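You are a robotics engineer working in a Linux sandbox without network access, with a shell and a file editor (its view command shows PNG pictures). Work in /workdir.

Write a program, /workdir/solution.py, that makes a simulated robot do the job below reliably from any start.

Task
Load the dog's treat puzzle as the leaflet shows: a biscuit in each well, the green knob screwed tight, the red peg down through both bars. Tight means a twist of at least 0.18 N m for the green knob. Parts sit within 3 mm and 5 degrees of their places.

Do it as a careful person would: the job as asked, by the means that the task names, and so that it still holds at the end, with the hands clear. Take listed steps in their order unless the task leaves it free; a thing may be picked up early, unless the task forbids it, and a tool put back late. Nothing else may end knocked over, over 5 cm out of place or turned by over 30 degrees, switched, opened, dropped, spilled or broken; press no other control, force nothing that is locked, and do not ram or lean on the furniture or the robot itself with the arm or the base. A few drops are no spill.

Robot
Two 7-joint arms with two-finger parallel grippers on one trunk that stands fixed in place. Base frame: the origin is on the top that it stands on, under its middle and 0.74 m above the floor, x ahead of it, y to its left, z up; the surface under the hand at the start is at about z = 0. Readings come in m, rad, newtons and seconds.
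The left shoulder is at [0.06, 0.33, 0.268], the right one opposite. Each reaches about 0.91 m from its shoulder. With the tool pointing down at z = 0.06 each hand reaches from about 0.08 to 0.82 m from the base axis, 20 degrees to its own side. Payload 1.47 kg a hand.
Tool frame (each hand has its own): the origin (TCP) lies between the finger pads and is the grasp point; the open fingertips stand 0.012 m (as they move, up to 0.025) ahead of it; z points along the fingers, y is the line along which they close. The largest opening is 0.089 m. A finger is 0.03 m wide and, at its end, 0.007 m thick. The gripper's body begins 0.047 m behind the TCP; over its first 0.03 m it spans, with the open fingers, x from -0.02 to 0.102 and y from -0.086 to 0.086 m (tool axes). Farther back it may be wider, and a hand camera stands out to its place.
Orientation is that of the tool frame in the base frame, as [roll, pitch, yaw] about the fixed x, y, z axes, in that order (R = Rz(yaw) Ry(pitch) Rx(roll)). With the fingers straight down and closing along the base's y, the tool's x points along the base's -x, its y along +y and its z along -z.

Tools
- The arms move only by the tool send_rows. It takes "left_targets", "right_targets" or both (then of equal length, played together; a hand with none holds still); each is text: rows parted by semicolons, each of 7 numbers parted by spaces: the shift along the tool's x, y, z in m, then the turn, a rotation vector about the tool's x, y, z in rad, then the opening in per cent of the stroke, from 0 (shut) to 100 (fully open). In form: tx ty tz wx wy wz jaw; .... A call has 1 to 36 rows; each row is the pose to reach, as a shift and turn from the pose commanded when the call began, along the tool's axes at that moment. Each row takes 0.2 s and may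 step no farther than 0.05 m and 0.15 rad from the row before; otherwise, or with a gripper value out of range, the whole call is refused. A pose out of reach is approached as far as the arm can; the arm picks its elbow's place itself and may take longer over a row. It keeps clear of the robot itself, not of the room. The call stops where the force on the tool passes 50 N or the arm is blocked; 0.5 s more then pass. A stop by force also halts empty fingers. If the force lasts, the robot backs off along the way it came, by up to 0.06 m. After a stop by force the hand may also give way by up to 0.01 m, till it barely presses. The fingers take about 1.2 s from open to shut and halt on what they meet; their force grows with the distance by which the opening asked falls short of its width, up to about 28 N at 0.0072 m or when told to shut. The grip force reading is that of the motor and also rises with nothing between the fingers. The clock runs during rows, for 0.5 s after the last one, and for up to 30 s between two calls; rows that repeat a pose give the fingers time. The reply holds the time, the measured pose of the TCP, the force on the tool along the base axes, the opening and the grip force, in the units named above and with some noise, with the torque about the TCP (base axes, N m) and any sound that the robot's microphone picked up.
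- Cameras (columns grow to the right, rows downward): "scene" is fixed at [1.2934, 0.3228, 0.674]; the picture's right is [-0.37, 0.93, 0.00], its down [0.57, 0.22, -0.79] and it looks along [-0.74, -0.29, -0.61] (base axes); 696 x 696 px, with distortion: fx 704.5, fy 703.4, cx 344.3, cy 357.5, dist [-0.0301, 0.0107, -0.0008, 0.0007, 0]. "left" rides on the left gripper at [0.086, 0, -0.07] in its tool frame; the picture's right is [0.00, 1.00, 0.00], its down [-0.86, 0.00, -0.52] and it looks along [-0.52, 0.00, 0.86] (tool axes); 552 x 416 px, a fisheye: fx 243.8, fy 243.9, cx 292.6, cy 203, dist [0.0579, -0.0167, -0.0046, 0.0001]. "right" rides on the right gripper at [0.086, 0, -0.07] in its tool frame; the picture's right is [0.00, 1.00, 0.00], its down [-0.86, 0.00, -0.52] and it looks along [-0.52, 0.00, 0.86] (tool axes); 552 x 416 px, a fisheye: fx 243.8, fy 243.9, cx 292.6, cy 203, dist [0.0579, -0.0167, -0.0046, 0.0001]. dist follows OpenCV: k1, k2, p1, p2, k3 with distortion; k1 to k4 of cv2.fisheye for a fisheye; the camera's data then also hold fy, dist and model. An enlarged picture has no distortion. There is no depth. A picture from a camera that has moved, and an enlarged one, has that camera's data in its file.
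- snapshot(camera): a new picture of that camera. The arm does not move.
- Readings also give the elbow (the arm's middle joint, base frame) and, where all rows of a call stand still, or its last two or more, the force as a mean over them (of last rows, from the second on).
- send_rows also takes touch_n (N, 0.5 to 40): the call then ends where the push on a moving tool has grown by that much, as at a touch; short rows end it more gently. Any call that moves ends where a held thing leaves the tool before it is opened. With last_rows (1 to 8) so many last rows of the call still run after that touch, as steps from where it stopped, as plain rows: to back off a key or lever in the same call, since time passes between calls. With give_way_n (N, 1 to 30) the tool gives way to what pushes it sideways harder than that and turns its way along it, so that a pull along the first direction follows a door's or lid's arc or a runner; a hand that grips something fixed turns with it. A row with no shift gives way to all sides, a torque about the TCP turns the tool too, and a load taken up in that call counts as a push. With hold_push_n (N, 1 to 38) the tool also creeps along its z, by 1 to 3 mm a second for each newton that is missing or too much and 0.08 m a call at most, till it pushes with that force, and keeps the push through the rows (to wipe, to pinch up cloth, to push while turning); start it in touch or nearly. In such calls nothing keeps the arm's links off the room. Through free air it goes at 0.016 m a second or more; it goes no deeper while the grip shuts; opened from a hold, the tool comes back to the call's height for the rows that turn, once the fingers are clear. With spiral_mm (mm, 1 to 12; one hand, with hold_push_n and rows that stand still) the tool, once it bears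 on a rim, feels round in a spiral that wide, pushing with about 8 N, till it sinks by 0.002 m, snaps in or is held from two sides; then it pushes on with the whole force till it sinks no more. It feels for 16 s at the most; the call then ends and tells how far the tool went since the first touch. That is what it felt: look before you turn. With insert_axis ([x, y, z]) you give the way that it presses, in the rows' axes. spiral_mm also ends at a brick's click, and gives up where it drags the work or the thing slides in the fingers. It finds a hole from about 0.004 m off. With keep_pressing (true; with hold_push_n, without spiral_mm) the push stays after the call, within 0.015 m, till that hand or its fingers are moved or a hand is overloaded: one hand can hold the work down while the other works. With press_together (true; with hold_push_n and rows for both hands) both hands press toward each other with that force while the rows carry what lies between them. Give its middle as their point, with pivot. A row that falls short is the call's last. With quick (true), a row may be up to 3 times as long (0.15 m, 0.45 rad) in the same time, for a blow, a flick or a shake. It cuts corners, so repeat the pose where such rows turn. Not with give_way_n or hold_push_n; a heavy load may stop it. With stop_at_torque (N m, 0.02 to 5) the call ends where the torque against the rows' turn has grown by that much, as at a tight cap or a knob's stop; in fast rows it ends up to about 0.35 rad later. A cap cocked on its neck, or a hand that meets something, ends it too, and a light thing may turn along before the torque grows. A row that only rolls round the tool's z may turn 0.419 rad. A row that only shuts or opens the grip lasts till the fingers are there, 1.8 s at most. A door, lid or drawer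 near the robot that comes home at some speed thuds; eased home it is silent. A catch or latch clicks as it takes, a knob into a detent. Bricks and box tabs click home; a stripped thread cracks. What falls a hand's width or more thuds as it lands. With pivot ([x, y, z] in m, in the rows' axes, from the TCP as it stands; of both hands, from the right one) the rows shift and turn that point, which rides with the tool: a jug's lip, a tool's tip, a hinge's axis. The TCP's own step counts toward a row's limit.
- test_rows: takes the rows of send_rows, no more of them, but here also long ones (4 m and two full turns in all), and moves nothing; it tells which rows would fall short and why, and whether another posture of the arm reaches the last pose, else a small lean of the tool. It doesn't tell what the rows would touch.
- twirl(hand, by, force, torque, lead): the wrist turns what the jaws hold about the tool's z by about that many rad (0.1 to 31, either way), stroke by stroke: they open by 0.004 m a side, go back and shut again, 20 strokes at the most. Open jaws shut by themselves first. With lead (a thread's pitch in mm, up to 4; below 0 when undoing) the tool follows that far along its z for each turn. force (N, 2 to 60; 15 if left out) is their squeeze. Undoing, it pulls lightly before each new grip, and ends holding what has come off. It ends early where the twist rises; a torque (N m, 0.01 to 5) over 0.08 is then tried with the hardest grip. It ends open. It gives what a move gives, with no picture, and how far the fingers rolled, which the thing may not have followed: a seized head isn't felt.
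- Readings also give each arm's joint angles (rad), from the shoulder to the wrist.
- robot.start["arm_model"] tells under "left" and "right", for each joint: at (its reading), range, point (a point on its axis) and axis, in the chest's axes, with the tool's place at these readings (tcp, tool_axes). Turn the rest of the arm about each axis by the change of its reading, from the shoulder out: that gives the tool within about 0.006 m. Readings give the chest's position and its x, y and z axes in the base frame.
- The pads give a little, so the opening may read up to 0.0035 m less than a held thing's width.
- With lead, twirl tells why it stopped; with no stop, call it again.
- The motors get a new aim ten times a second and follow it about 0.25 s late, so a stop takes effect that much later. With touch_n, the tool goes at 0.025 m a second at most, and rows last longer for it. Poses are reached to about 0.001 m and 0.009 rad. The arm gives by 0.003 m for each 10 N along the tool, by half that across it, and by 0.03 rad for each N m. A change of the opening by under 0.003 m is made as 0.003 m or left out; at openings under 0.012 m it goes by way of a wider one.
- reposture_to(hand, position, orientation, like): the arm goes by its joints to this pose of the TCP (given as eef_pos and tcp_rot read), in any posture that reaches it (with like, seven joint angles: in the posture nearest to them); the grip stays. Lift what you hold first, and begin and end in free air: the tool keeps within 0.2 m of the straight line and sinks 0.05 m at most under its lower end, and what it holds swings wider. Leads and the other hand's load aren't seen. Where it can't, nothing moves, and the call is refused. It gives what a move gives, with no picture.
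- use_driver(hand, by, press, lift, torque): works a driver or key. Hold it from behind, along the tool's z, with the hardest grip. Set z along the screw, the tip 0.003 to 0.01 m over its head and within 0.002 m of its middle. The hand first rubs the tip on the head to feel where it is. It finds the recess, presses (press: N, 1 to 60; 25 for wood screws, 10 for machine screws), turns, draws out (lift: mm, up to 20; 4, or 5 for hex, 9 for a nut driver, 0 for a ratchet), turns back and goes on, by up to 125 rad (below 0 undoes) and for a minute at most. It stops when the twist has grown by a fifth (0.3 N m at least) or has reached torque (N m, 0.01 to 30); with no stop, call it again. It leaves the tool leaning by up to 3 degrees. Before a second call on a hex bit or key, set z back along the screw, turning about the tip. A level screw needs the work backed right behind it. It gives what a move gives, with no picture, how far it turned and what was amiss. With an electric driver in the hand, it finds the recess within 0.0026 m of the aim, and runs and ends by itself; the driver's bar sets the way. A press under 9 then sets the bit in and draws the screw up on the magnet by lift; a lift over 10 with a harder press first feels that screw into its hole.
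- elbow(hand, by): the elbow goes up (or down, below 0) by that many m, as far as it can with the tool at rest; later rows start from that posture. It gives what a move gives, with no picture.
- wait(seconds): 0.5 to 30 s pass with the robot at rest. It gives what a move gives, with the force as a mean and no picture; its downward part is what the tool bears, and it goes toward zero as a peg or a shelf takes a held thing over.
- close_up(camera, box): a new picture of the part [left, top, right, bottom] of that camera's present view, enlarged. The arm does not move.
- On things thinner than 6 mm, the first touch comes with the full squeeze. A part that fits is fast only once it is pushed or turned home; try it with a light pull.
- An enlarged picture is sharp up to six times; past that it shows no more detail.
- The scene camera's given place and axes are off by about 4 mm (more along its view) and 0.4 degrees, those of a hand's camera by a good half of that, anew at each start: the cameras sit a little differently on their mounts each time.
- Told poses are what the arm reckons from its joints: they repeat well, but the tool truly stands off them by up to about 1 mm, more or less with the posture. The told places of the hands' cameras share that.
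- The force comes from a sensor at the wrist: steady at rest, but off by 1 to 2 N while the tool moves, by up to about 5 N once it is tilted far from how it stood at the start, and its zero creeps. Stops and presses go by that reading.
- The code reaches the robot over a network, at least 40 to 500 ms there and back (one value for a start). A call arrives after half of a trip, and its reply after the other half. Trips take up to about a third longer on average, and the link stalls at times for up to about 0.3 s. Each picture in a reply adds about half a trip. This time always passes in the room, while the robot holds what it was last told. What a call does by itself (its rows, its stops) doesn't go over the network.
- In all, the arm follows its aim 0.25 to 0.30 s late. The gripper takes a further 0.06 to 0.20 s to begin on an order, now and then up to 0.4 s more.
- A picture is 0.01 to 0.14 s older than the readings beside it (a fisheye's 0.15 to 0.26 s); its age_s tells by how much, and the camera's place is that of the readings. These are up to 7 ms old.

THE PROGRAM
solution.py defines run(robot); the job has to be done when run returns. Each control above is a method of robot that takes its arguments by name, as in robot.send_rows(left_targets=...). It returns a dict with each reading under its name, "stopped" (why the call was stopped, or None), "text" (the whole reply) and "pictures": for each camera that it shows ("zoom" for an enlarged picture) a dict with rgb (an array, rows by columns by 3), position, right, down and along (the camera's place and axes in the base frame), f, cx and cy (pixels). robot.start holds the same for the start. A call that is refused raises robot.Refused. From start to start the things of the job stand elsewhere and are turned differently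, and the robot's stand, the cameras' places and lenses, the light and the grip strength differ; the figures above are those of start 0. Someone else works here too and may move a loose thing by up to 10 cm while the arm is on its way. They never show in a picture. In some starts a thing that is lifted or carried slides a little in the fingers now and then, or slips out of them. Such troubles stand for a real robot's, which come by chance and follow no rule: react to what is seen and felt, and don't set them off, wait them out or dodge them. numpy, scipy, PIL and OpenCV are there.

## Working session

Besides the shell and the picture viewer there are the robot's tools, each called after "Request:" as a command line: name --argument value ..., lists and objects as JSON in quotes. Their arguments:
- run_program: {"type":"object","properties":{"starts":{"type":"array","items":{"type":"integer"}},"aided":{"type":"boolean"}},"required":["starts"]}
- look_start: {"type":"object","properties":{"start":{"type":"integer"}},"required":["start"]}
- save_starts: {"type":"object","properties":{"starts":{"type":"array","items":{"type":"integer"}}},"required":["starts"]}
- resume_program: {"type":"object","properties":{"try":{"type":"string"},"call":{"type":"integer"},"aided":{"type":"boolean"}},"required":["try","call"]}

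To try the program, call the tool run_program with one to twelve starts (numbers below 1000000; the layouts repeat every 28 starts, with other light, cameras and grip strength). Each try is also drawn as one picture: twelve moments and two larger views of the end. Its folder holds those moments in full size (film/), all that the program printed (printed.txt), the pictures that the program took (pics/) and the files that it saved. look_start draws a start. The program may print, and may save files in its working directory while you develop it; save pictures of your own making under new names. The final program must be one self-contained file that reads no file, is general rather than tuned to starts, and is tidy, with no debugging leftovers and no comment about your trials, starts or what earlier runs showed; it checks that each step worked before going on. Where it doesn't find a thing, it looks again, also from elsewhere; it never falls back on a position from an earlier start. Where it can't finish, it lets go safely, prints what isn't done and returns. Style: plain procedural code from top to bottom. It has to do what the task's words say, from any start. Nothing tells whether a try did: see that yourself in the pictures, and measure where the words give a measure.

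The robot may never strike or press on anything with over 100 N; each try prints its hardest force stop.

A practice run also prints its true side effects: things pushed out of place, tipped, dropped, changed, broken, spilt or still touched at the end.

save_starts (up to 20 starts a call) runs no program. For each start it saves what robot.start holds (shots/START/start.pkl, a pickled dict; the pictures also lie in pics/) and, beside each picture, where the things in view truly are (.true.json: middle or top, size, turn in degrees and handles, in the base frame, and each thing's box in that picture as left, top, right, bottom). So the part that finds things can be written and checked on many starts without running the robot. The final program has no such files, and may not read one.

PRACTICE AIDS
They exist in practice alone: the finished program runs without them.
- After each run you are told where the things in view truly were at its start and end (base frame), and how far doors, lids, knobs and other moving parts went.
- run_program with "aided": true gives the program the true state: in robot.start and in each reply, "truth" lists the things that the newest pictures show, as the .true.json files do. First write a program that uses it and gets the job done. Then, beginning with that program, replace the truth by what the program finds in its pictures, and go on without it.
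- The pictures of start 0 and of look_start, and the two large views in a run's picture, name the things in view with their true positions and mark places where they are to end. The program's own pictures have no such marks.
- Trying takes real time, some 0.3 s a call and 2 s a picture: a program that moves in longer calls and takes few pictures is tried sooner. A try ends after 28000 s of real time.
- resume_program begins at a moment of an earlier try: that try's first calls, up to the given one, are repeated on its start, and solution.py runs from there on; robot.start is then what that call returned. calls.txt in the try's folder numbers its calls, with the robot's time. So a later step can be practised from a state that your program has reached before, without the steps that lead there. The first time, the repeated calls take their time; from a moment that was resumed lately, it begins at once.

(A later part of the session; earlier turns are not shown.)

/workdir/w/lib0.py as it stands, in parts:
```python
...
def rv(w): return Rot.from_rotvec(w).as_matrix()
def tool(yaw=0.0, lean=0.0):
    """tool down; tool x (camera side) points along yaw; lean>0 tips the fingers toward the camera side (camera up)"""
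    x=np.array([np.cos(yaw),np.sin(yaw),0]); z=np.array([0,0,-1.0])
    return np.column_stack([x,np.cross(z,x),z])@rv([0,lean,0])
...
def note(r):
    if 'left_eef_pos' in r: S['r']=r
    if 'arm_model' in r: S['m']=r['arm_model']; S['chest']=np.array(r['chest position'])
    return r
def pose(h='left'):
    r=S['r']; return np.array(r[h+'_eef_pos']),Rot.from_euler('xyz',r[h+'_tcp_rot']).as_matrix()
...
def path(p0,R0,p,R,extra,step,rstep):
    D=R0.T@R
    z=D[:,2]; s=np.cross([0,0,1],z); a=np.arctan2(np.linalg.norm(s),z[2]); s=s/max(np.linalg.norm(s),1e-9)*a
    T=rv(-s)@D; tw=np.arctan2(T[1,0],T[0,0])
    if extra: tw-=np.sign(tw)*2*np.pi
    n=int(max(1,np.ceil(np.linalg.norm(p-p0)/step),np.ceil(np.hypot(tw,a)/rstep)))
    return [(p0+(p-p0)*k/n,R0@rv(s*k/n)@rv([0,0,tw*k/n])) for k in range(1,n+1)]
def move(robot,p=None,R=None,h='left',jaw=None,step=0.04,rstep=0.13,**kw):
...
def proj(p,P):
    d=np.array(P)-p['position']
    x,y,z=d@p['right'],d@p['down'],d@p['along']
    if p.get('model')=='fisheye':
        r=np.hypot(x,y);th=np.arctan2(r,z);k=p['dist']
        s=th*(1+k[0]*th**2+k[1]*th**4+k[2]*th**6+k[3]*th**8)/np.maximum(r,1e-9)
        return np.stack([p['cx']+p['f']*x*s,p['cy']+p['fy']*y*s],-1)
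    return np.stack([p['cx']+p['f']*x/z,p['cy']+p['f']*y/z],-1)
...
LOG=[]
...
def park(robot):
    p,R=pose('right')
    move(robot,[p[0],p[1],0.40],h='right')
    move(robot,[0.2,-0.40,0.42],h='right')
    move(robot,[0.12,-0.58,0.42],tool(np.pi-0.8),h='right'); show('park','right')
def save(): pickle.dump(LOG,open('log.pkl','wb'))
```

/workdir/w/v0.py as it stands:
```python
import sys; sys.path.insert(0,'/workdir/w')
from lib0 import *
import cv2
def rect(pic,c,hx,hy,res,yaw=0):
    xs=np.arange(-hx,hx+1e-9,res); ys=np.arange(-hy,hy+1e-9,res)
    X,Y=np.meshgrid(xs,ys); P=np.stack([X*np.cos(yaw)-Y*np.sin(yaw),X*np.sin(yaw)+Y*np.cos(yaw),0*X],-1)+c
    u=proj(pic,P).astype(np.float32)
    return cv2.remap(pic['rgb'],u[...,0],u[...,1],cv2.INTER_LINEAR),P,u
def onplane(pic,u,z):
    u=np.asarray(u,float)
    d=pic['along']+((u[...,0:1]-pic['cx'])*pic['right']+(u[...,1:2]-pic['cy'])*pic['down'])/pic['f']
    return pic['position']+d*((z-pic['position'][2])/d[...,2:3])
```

View /workdir/w/m.png

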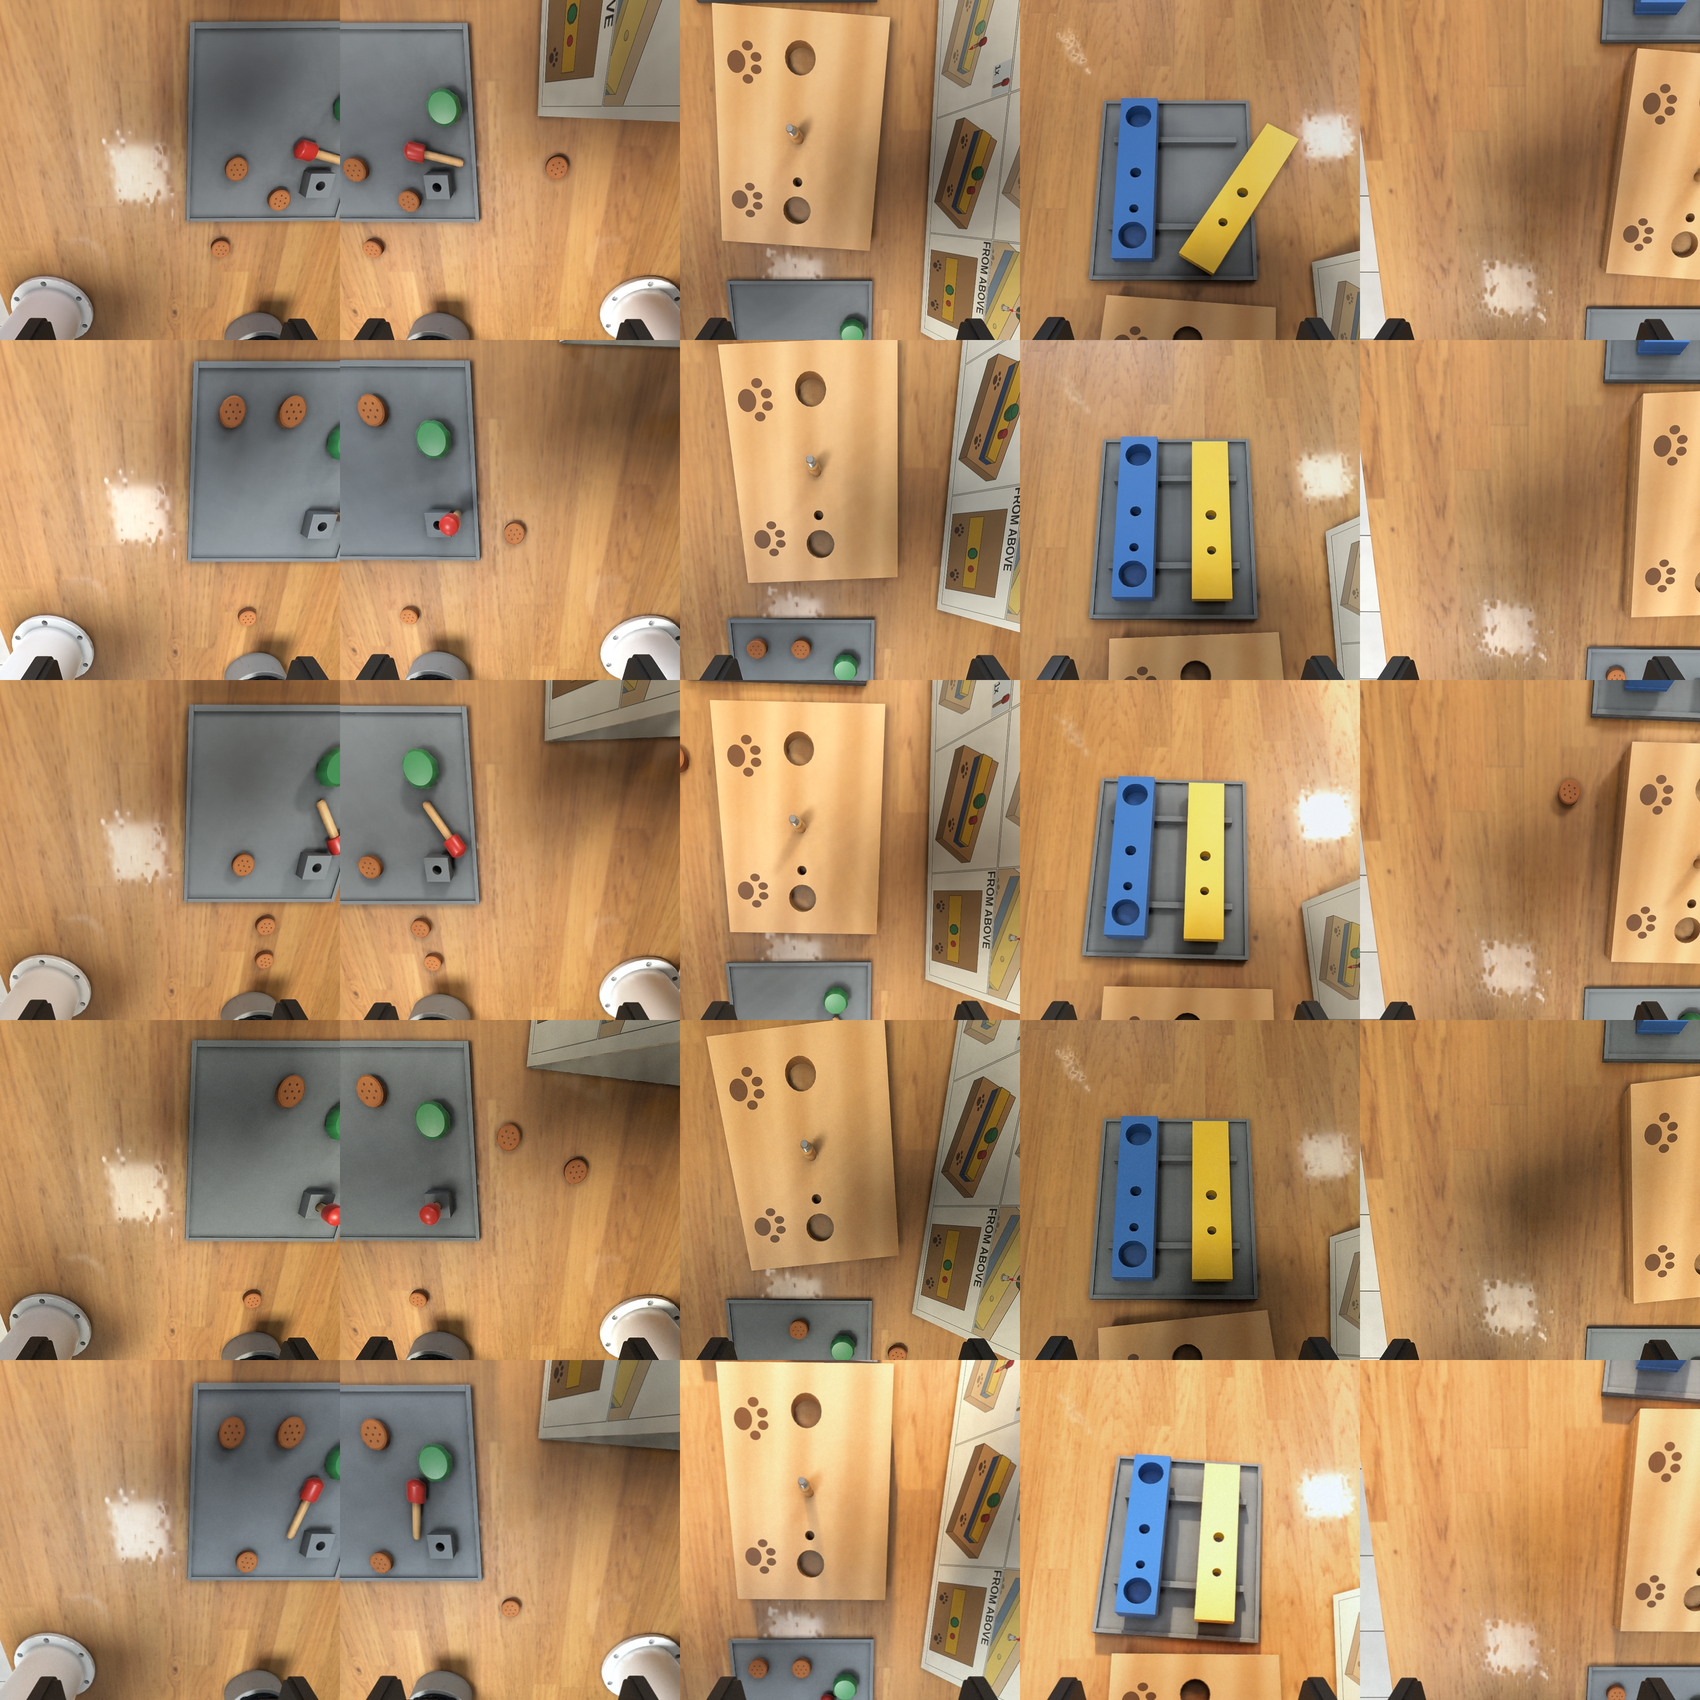

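```bash
cd /workdir; python3 - <<'E'
import pickle,numpy as np
from PIL import Image
ims=[]
for s,k in ((0,'dog biscuit'),(22,'dog biscuit'),(0,'green knob'),(22,'green knob'),(0,'red peg'),(2,'red peg'),(26,'red peg'),(24,'red peg'),(5,'red peg')):
    L=pickle.load(open(f'runs/008_start{s}/log.pkl','rb'))
    ims.append([l['pic']['rgb'] for l in L if l['tag']==k][-1])
Image.fromarray(np.vstack([np.hstack(ims[i:i+3]) for i in (0,3,6)])).save('w/m.png')
E
```

```text
(no output)
```

View /workdir/w/m.png

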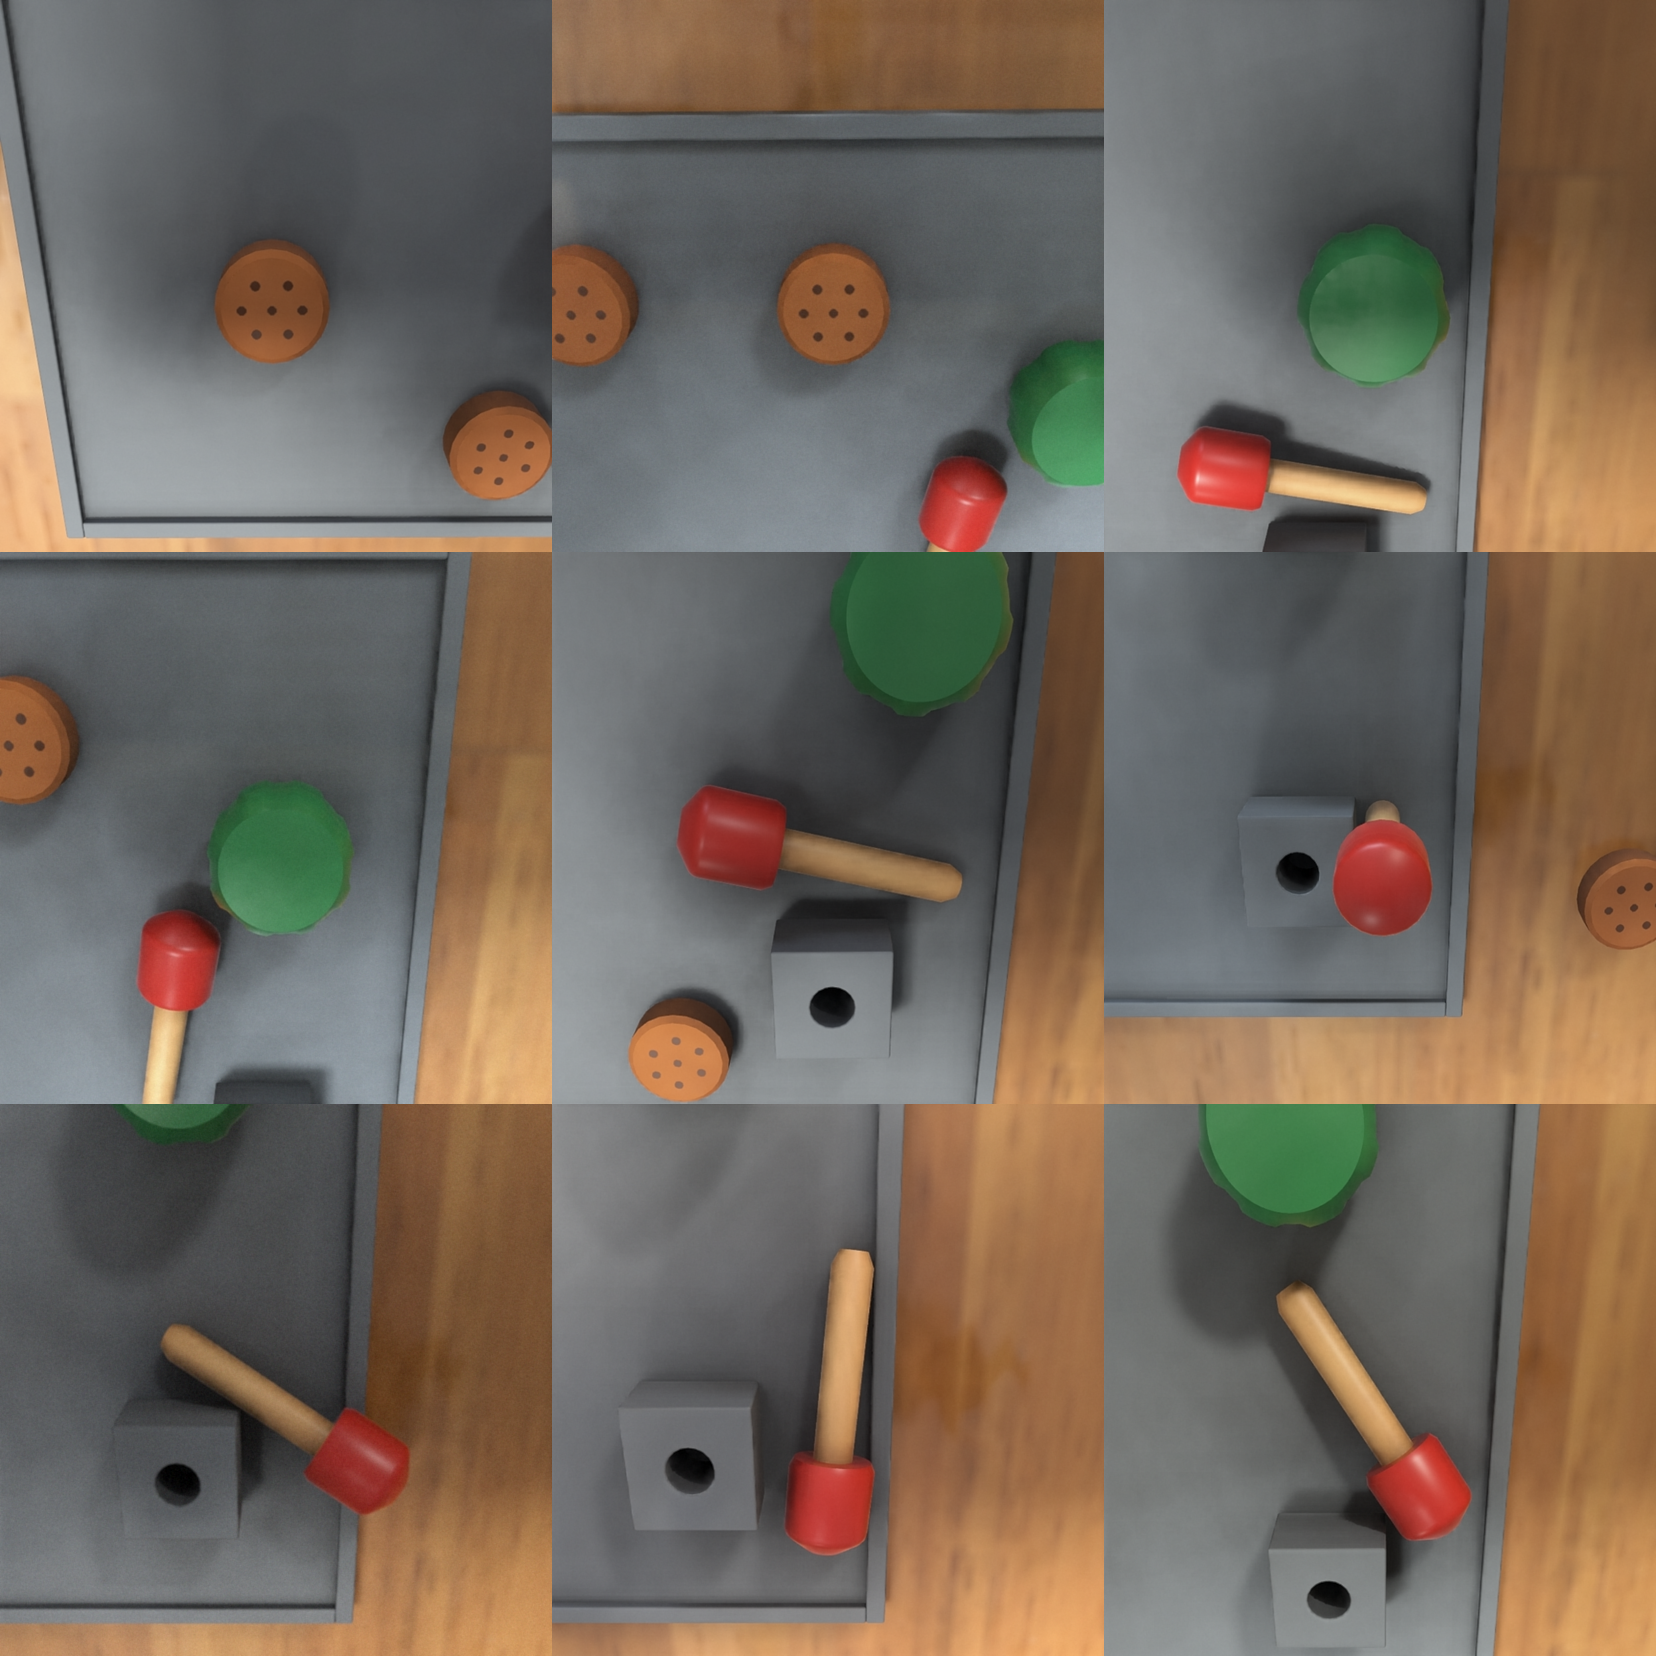

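```bash
cd /workdir; cat w/lib0.py > solution.py; cat >> solution.py <<'E'
def run(robot):
    note(robot.start)
    park(robot)
    sc=robot.start['pictures']['scene']
    P=np.array([0.58,0.22,0.10]); v=P-sc['position']; v/=np.linalg.norm(v)
    z=np.array([0,0,-1.0]); z-=v*(z@v); z/=np.linalg.norm(z)
    move(robot,[0.45,0.2,0.3],tool(-1.0))
    for x,jaw in ((np.cross(-v,z),30),(-v,100),(-v,40)):
        R=np.column_stack([x,np.cross(z,x),z])
        if x@[0.3,1,0]<0 and abs(x@v)<0.1: R=R@rv([0,0,np.pi])
        move(robot,P,R,jaw=jaw); move(robot,P,R); robot.wait(seconds=1)
        u=proj(sc,P-z*0.11)
        for c,h in((u,150),(proj(sc,P-z*0.02),75)):
            r=robot.close_up(camera='scene',box=[int(c[0]-h),max(0,int(c[1]-h)),min(696,int(c[0]+h)),int(c[1]+h)])
            LOG.append(dict(pic=r['pictures']['zoom'],pose=pose()))
    move(robot,[0.5,0.2,0.2],tool(0),jaw=0); move(robot)
    for x,y,z in((0.5,0.22,0),(0.3,0.085,0.006),(0.31,0.1185,0.01),(0.56,0.06,0.038),(0.62,-0.04,0.038),(0.26,-0.035,0.028)):
        R=tool(0)
        move(robot,[x,y,0.15],R); move(robot,[x,y,z+0.035],R); move(robot,[x,y,z+0.035],R)
        r=move(robot,[x,y,z+0.015],R,step=0.001,touch_n=2); r2=note(robot.wait(seconds=0.5))
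        print(x,y,z,r['stopped'],r['left_eef_pos'],r['left_contact_force'],r2['left_eef_pos'][2],r2['left_contact_force'],r2['left_finger_gap'])
        move(robot,[x,y,0.15],R)
    save()
E
```

```text
(no output)
```

Request:
run_program --starts '[1]' --aided true

```text
start 1: the program ran to its end; ended at 104 s after 57 calls; force stops 0; side effects: none; picture: runs/009_start1/film.png
truly, at the start (base frame, m): treat puzzle base middle [0.581, 0.008, 0.042], turned 176.0 degrees; blue bar middle [0.855, 0.065, 0.024], turned 180.0 degrees; yellow bar middle [0.855, -0.025, 0.02], turned 180.0 degrees; dog biscuit middle [0.16, -0.092, 0.007], turned -95.0 degrees; dog biscuit middle [0.146, 0.074, 0.007], turned -124.0 degrees; dog biscuit middle [0.24, -0.121, 0.007], turned -175.0 degrees; dog biscuit middle [0.37, 0.02, 0.013], turned 180.0 degrees; red peg middle [0.286, 0.022, 0.014], turned 170.0 degrees; green knob middle [0.355, -0.033, 0.019], turned 73.0 degrees; treat puzzle leaflet middle [0.54, -0.269, 0.133], turned -179.0 degrees; biscuit board middle [0.31, 0.02, 0.014], turned 180.0 degrees; coffee maker water tank middle [0.552, -0.49, 0.277], turned 90.0 degrees; capsule coffee maker socket switch middle [0.398, -0.554, 0.309], turned to 9.0 degrees (shut -9.0, open 9.0); capsule coffee maker cord middle [0.44, -0.543, 0.189]; capsule coffee maker plug middle [0.406, -0.58, 0.275], turned 90.0 degrees
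truly, at the end (base frame, m): treat puzzle base middle [0.581, 0.008, 0.042], turned 176.0 degrees; blue bar middle [0.855, 0.065, 0.024], turned 180.0 degrees; yellow bar middle [0.855, -0.025, 0.02], turned 180.0 degrees; dog biscuit middle [0.16, -0.092, 0.007], turned -95.0 degrees; dog biscuit middle [0.146, 0.074, 0.007], turned -124.0 degrees; dog biscuit middle [0.24, -0.121, 0.007], turned -175.0 degrees; dog biscuit middle [0.37, 0.02, 0.013], turned 180.0 degrees; red peg middle [0.286, 0.022, 0.014], turned 170.0 degrees; green knob middle [0.355, -0.033, 0.019], turned 73.0 degrees; biscuit board middle [0.31, 0.02, 0.014], turned 180.0 degrees; capsule coffee maker socket switch middle [0.398, -0.554, 0.309], turned to 9.0 degrees (shut -9.0, open 9.0); capsule coffee maker plug middle [0.406, -0.58, 0.275], turned 90.0 degrees; treat puzzle leaflet middle [0.54, -0.269, 0.133], turned -179.0 degrees
truly, parts that move: capsule coffee maker socket switch turns from -9 (shut) to 9 (open) degrees: 9 at the start, 9 to 9 on the way, 9 at the end
park t 7.4 [0.1197, -0.5791, 0.4201] [-3.139, -0.003, 2.344] q [0.565, -1.309, -0.511, 1.943, -0.709, 2.335, -2.457] F [0.1, 0.1, 0.2] gap 0.0888 0.0 stop None
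0.5 0.22 0 stopped in row 13 (left hand): the force on the tool changed by as much as was asked; the commanded pose now lies on the row's line, as far along as the tool got [0.4996, 0.2199, 0.0243] [0.0, 0.2, 0.6] 0.0243 [0.0, 0.2, 0.4] 0.0
0.3 0.085 0.006 stopped in row 13 (left hand): the force on the tool changed by as much as was asked; the commanded pose now lies on the row's line, as far along as the tool got [0.3004, 0.0849, 0.0303] [-0.2, 0.2, 0.4] 0.0303 [-0.2, 0.4, 0.1] 0.0
0.31 0.1185 0.01 stopped in row 14 (left hand): the force on the tool changed by as much as was asked; the commanded pose now lies on the row's line, as far along as the tool got [0.3098, 0.1179, 0.0332] [0.1, -0.1, 0.5] 0.0332 [0.2, 0.1, 0.5] 0.0
0.56 0.06 0.038 stopped in row 13 (left hand): the force on the tool changed by as much as was asked; the commanded pose now lies on the row's line, as far along as the tool got [0.5596, 0.0603, 0.0626] [-0.5, 0.1, 0.8] 0.0626 [-0.1, 0.2, 0.1] 0.0
0.62 -0.04 0.038 stopped in row 14 (left hand): the force on the tool changed by as much as was asked; the commanded pose now lies on the row's line, as far along as the tool got [0.6199, -0.0398, 0.0624] [-0.5, 0.3, 0.9] 0.0624 [-0.3, 0.0, 0.2] 0.0
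0.26 -0.035 0.028 stopped in row 13 (left hand): the force on the tool changed by as much as was asked; the commanded pose now lies on the row's line, as far along as the tool got [0.2599, -0.035, 0.0522] [0.0, -0.3, 0.6] 0.0522 [-0.2, -0.2, 0.7] 0.0
```

```bash
cd /workdir; python3 - <<'E'
import sys; sys.path.insert(0,'/workdir/w')
from v0 import *
from PIL import Image
L=pickle.load(open('runs/009_start1/log.pkl','rb'))
rows=[[],[]]
for k,l in enumerate(L):
    p,R=l['pose']; ax=0 if k<2 else 1
    if k%2==0: a=np.linspace(-0.16,0.16,580); b=np.linspace(-0.28,0.04,580); g=0.02
    else: a=np.linspace(-0.08,0.08,580); b=np.linspace(-0.12,0.04,580); g=0.01
    A,B=np.meshgrid(a,b); u=proj(l['pic'],p+A[...,None]*R[:,ax]+B[...,None]*R[:,2]).astype(np.float32)
    im=cv2.remap(l['pic']['rgb'],u[...,0],u[...,1],cv2.INTER_LINEAR); o=im.copy()
    for v in np.arange(-0.3,0.2,g):
        i=int(round((v-a[0])/(a[1]-a[0]))); j=int(round((v-b[0])/(b[1]-b[0]))); c=(255,0,0) if abs(v)<1e-6 else (0,255,255)
        cv2.line(o,(i,0),(i,580),c); cv2.line(o,(0,j),(580,j),c)
        if round(v/g)%2==0: cv2.putText(im,'%d'%round(v*1000),(i,12),0,0.35,(0,0,255)); cv2.putText(im,'%d'%round(v*1000),(0,j),0,0.35,(0,0,255))
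    rows[k%2].append(cv2.addWeighted(im,0.7,o,0.3,0))
Image.fromarray(np.vstack([np.hstack(r) for r in rows])).save('w/m.png')
E
```

```text
(no output)
```

View /workdir/w/m.png

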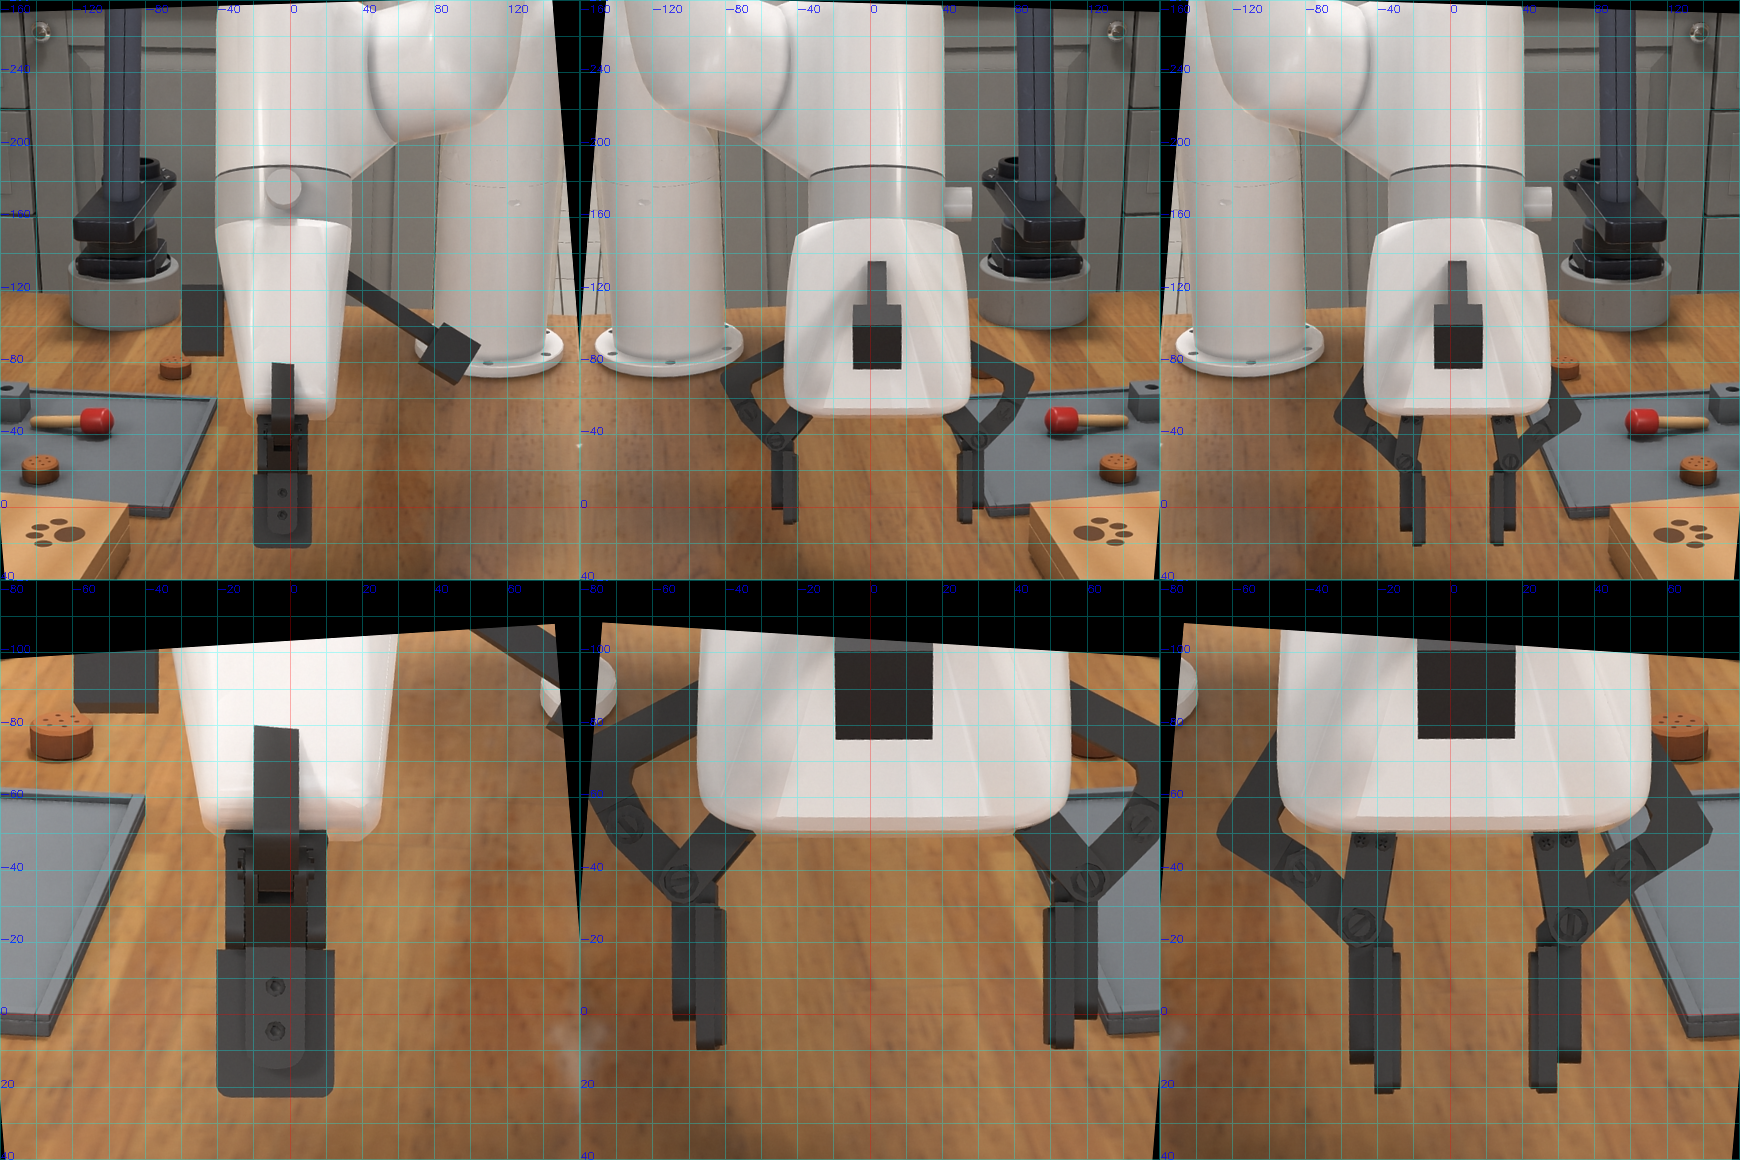

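```bash
cd /workdir
cat > w/p1.py <<'E'
import sys; sys.path.insert(0,'/workdir/w')
from v0 import *
from PIL import Image
ims=[]
for s in (0,2,5,21,22,26,24):
    L=pickle.load(open(f'runs/008_start{s}/log.pkl','rb'))
    for l in L:
        if l['tag']=='dog biscuit' and l['T'][2]<0.01:
            im,_,_=rect(l['pic'],[l['T'][0],l['T'][1],0.013],0.03,0.03,0.0003)
            c=np.log(cv2.GaussianBlur(im.astype(np.float32),(0,0),1.0)+8); a=c[...,0]-c[...,1]; b=c[...,1]-c[...,2]
            f=lambda x,lo,hi: np.repeat(np.clip((x-lo)/(hi-lo)*255,0,255).astype(np.uint8)[...,None],3,2)
            ims.append(np.vstack([im,f(a,0.2,0.8),f(a-0.7*b,-0.1,0.3)]))
print(len(ims))
Image.fromarray(np.vstack([np.hstack(ims[:8]),np.hstack(ims[7:15])])).save('w/m.png')
E
python3 w/p1.py
```

```text
15
```

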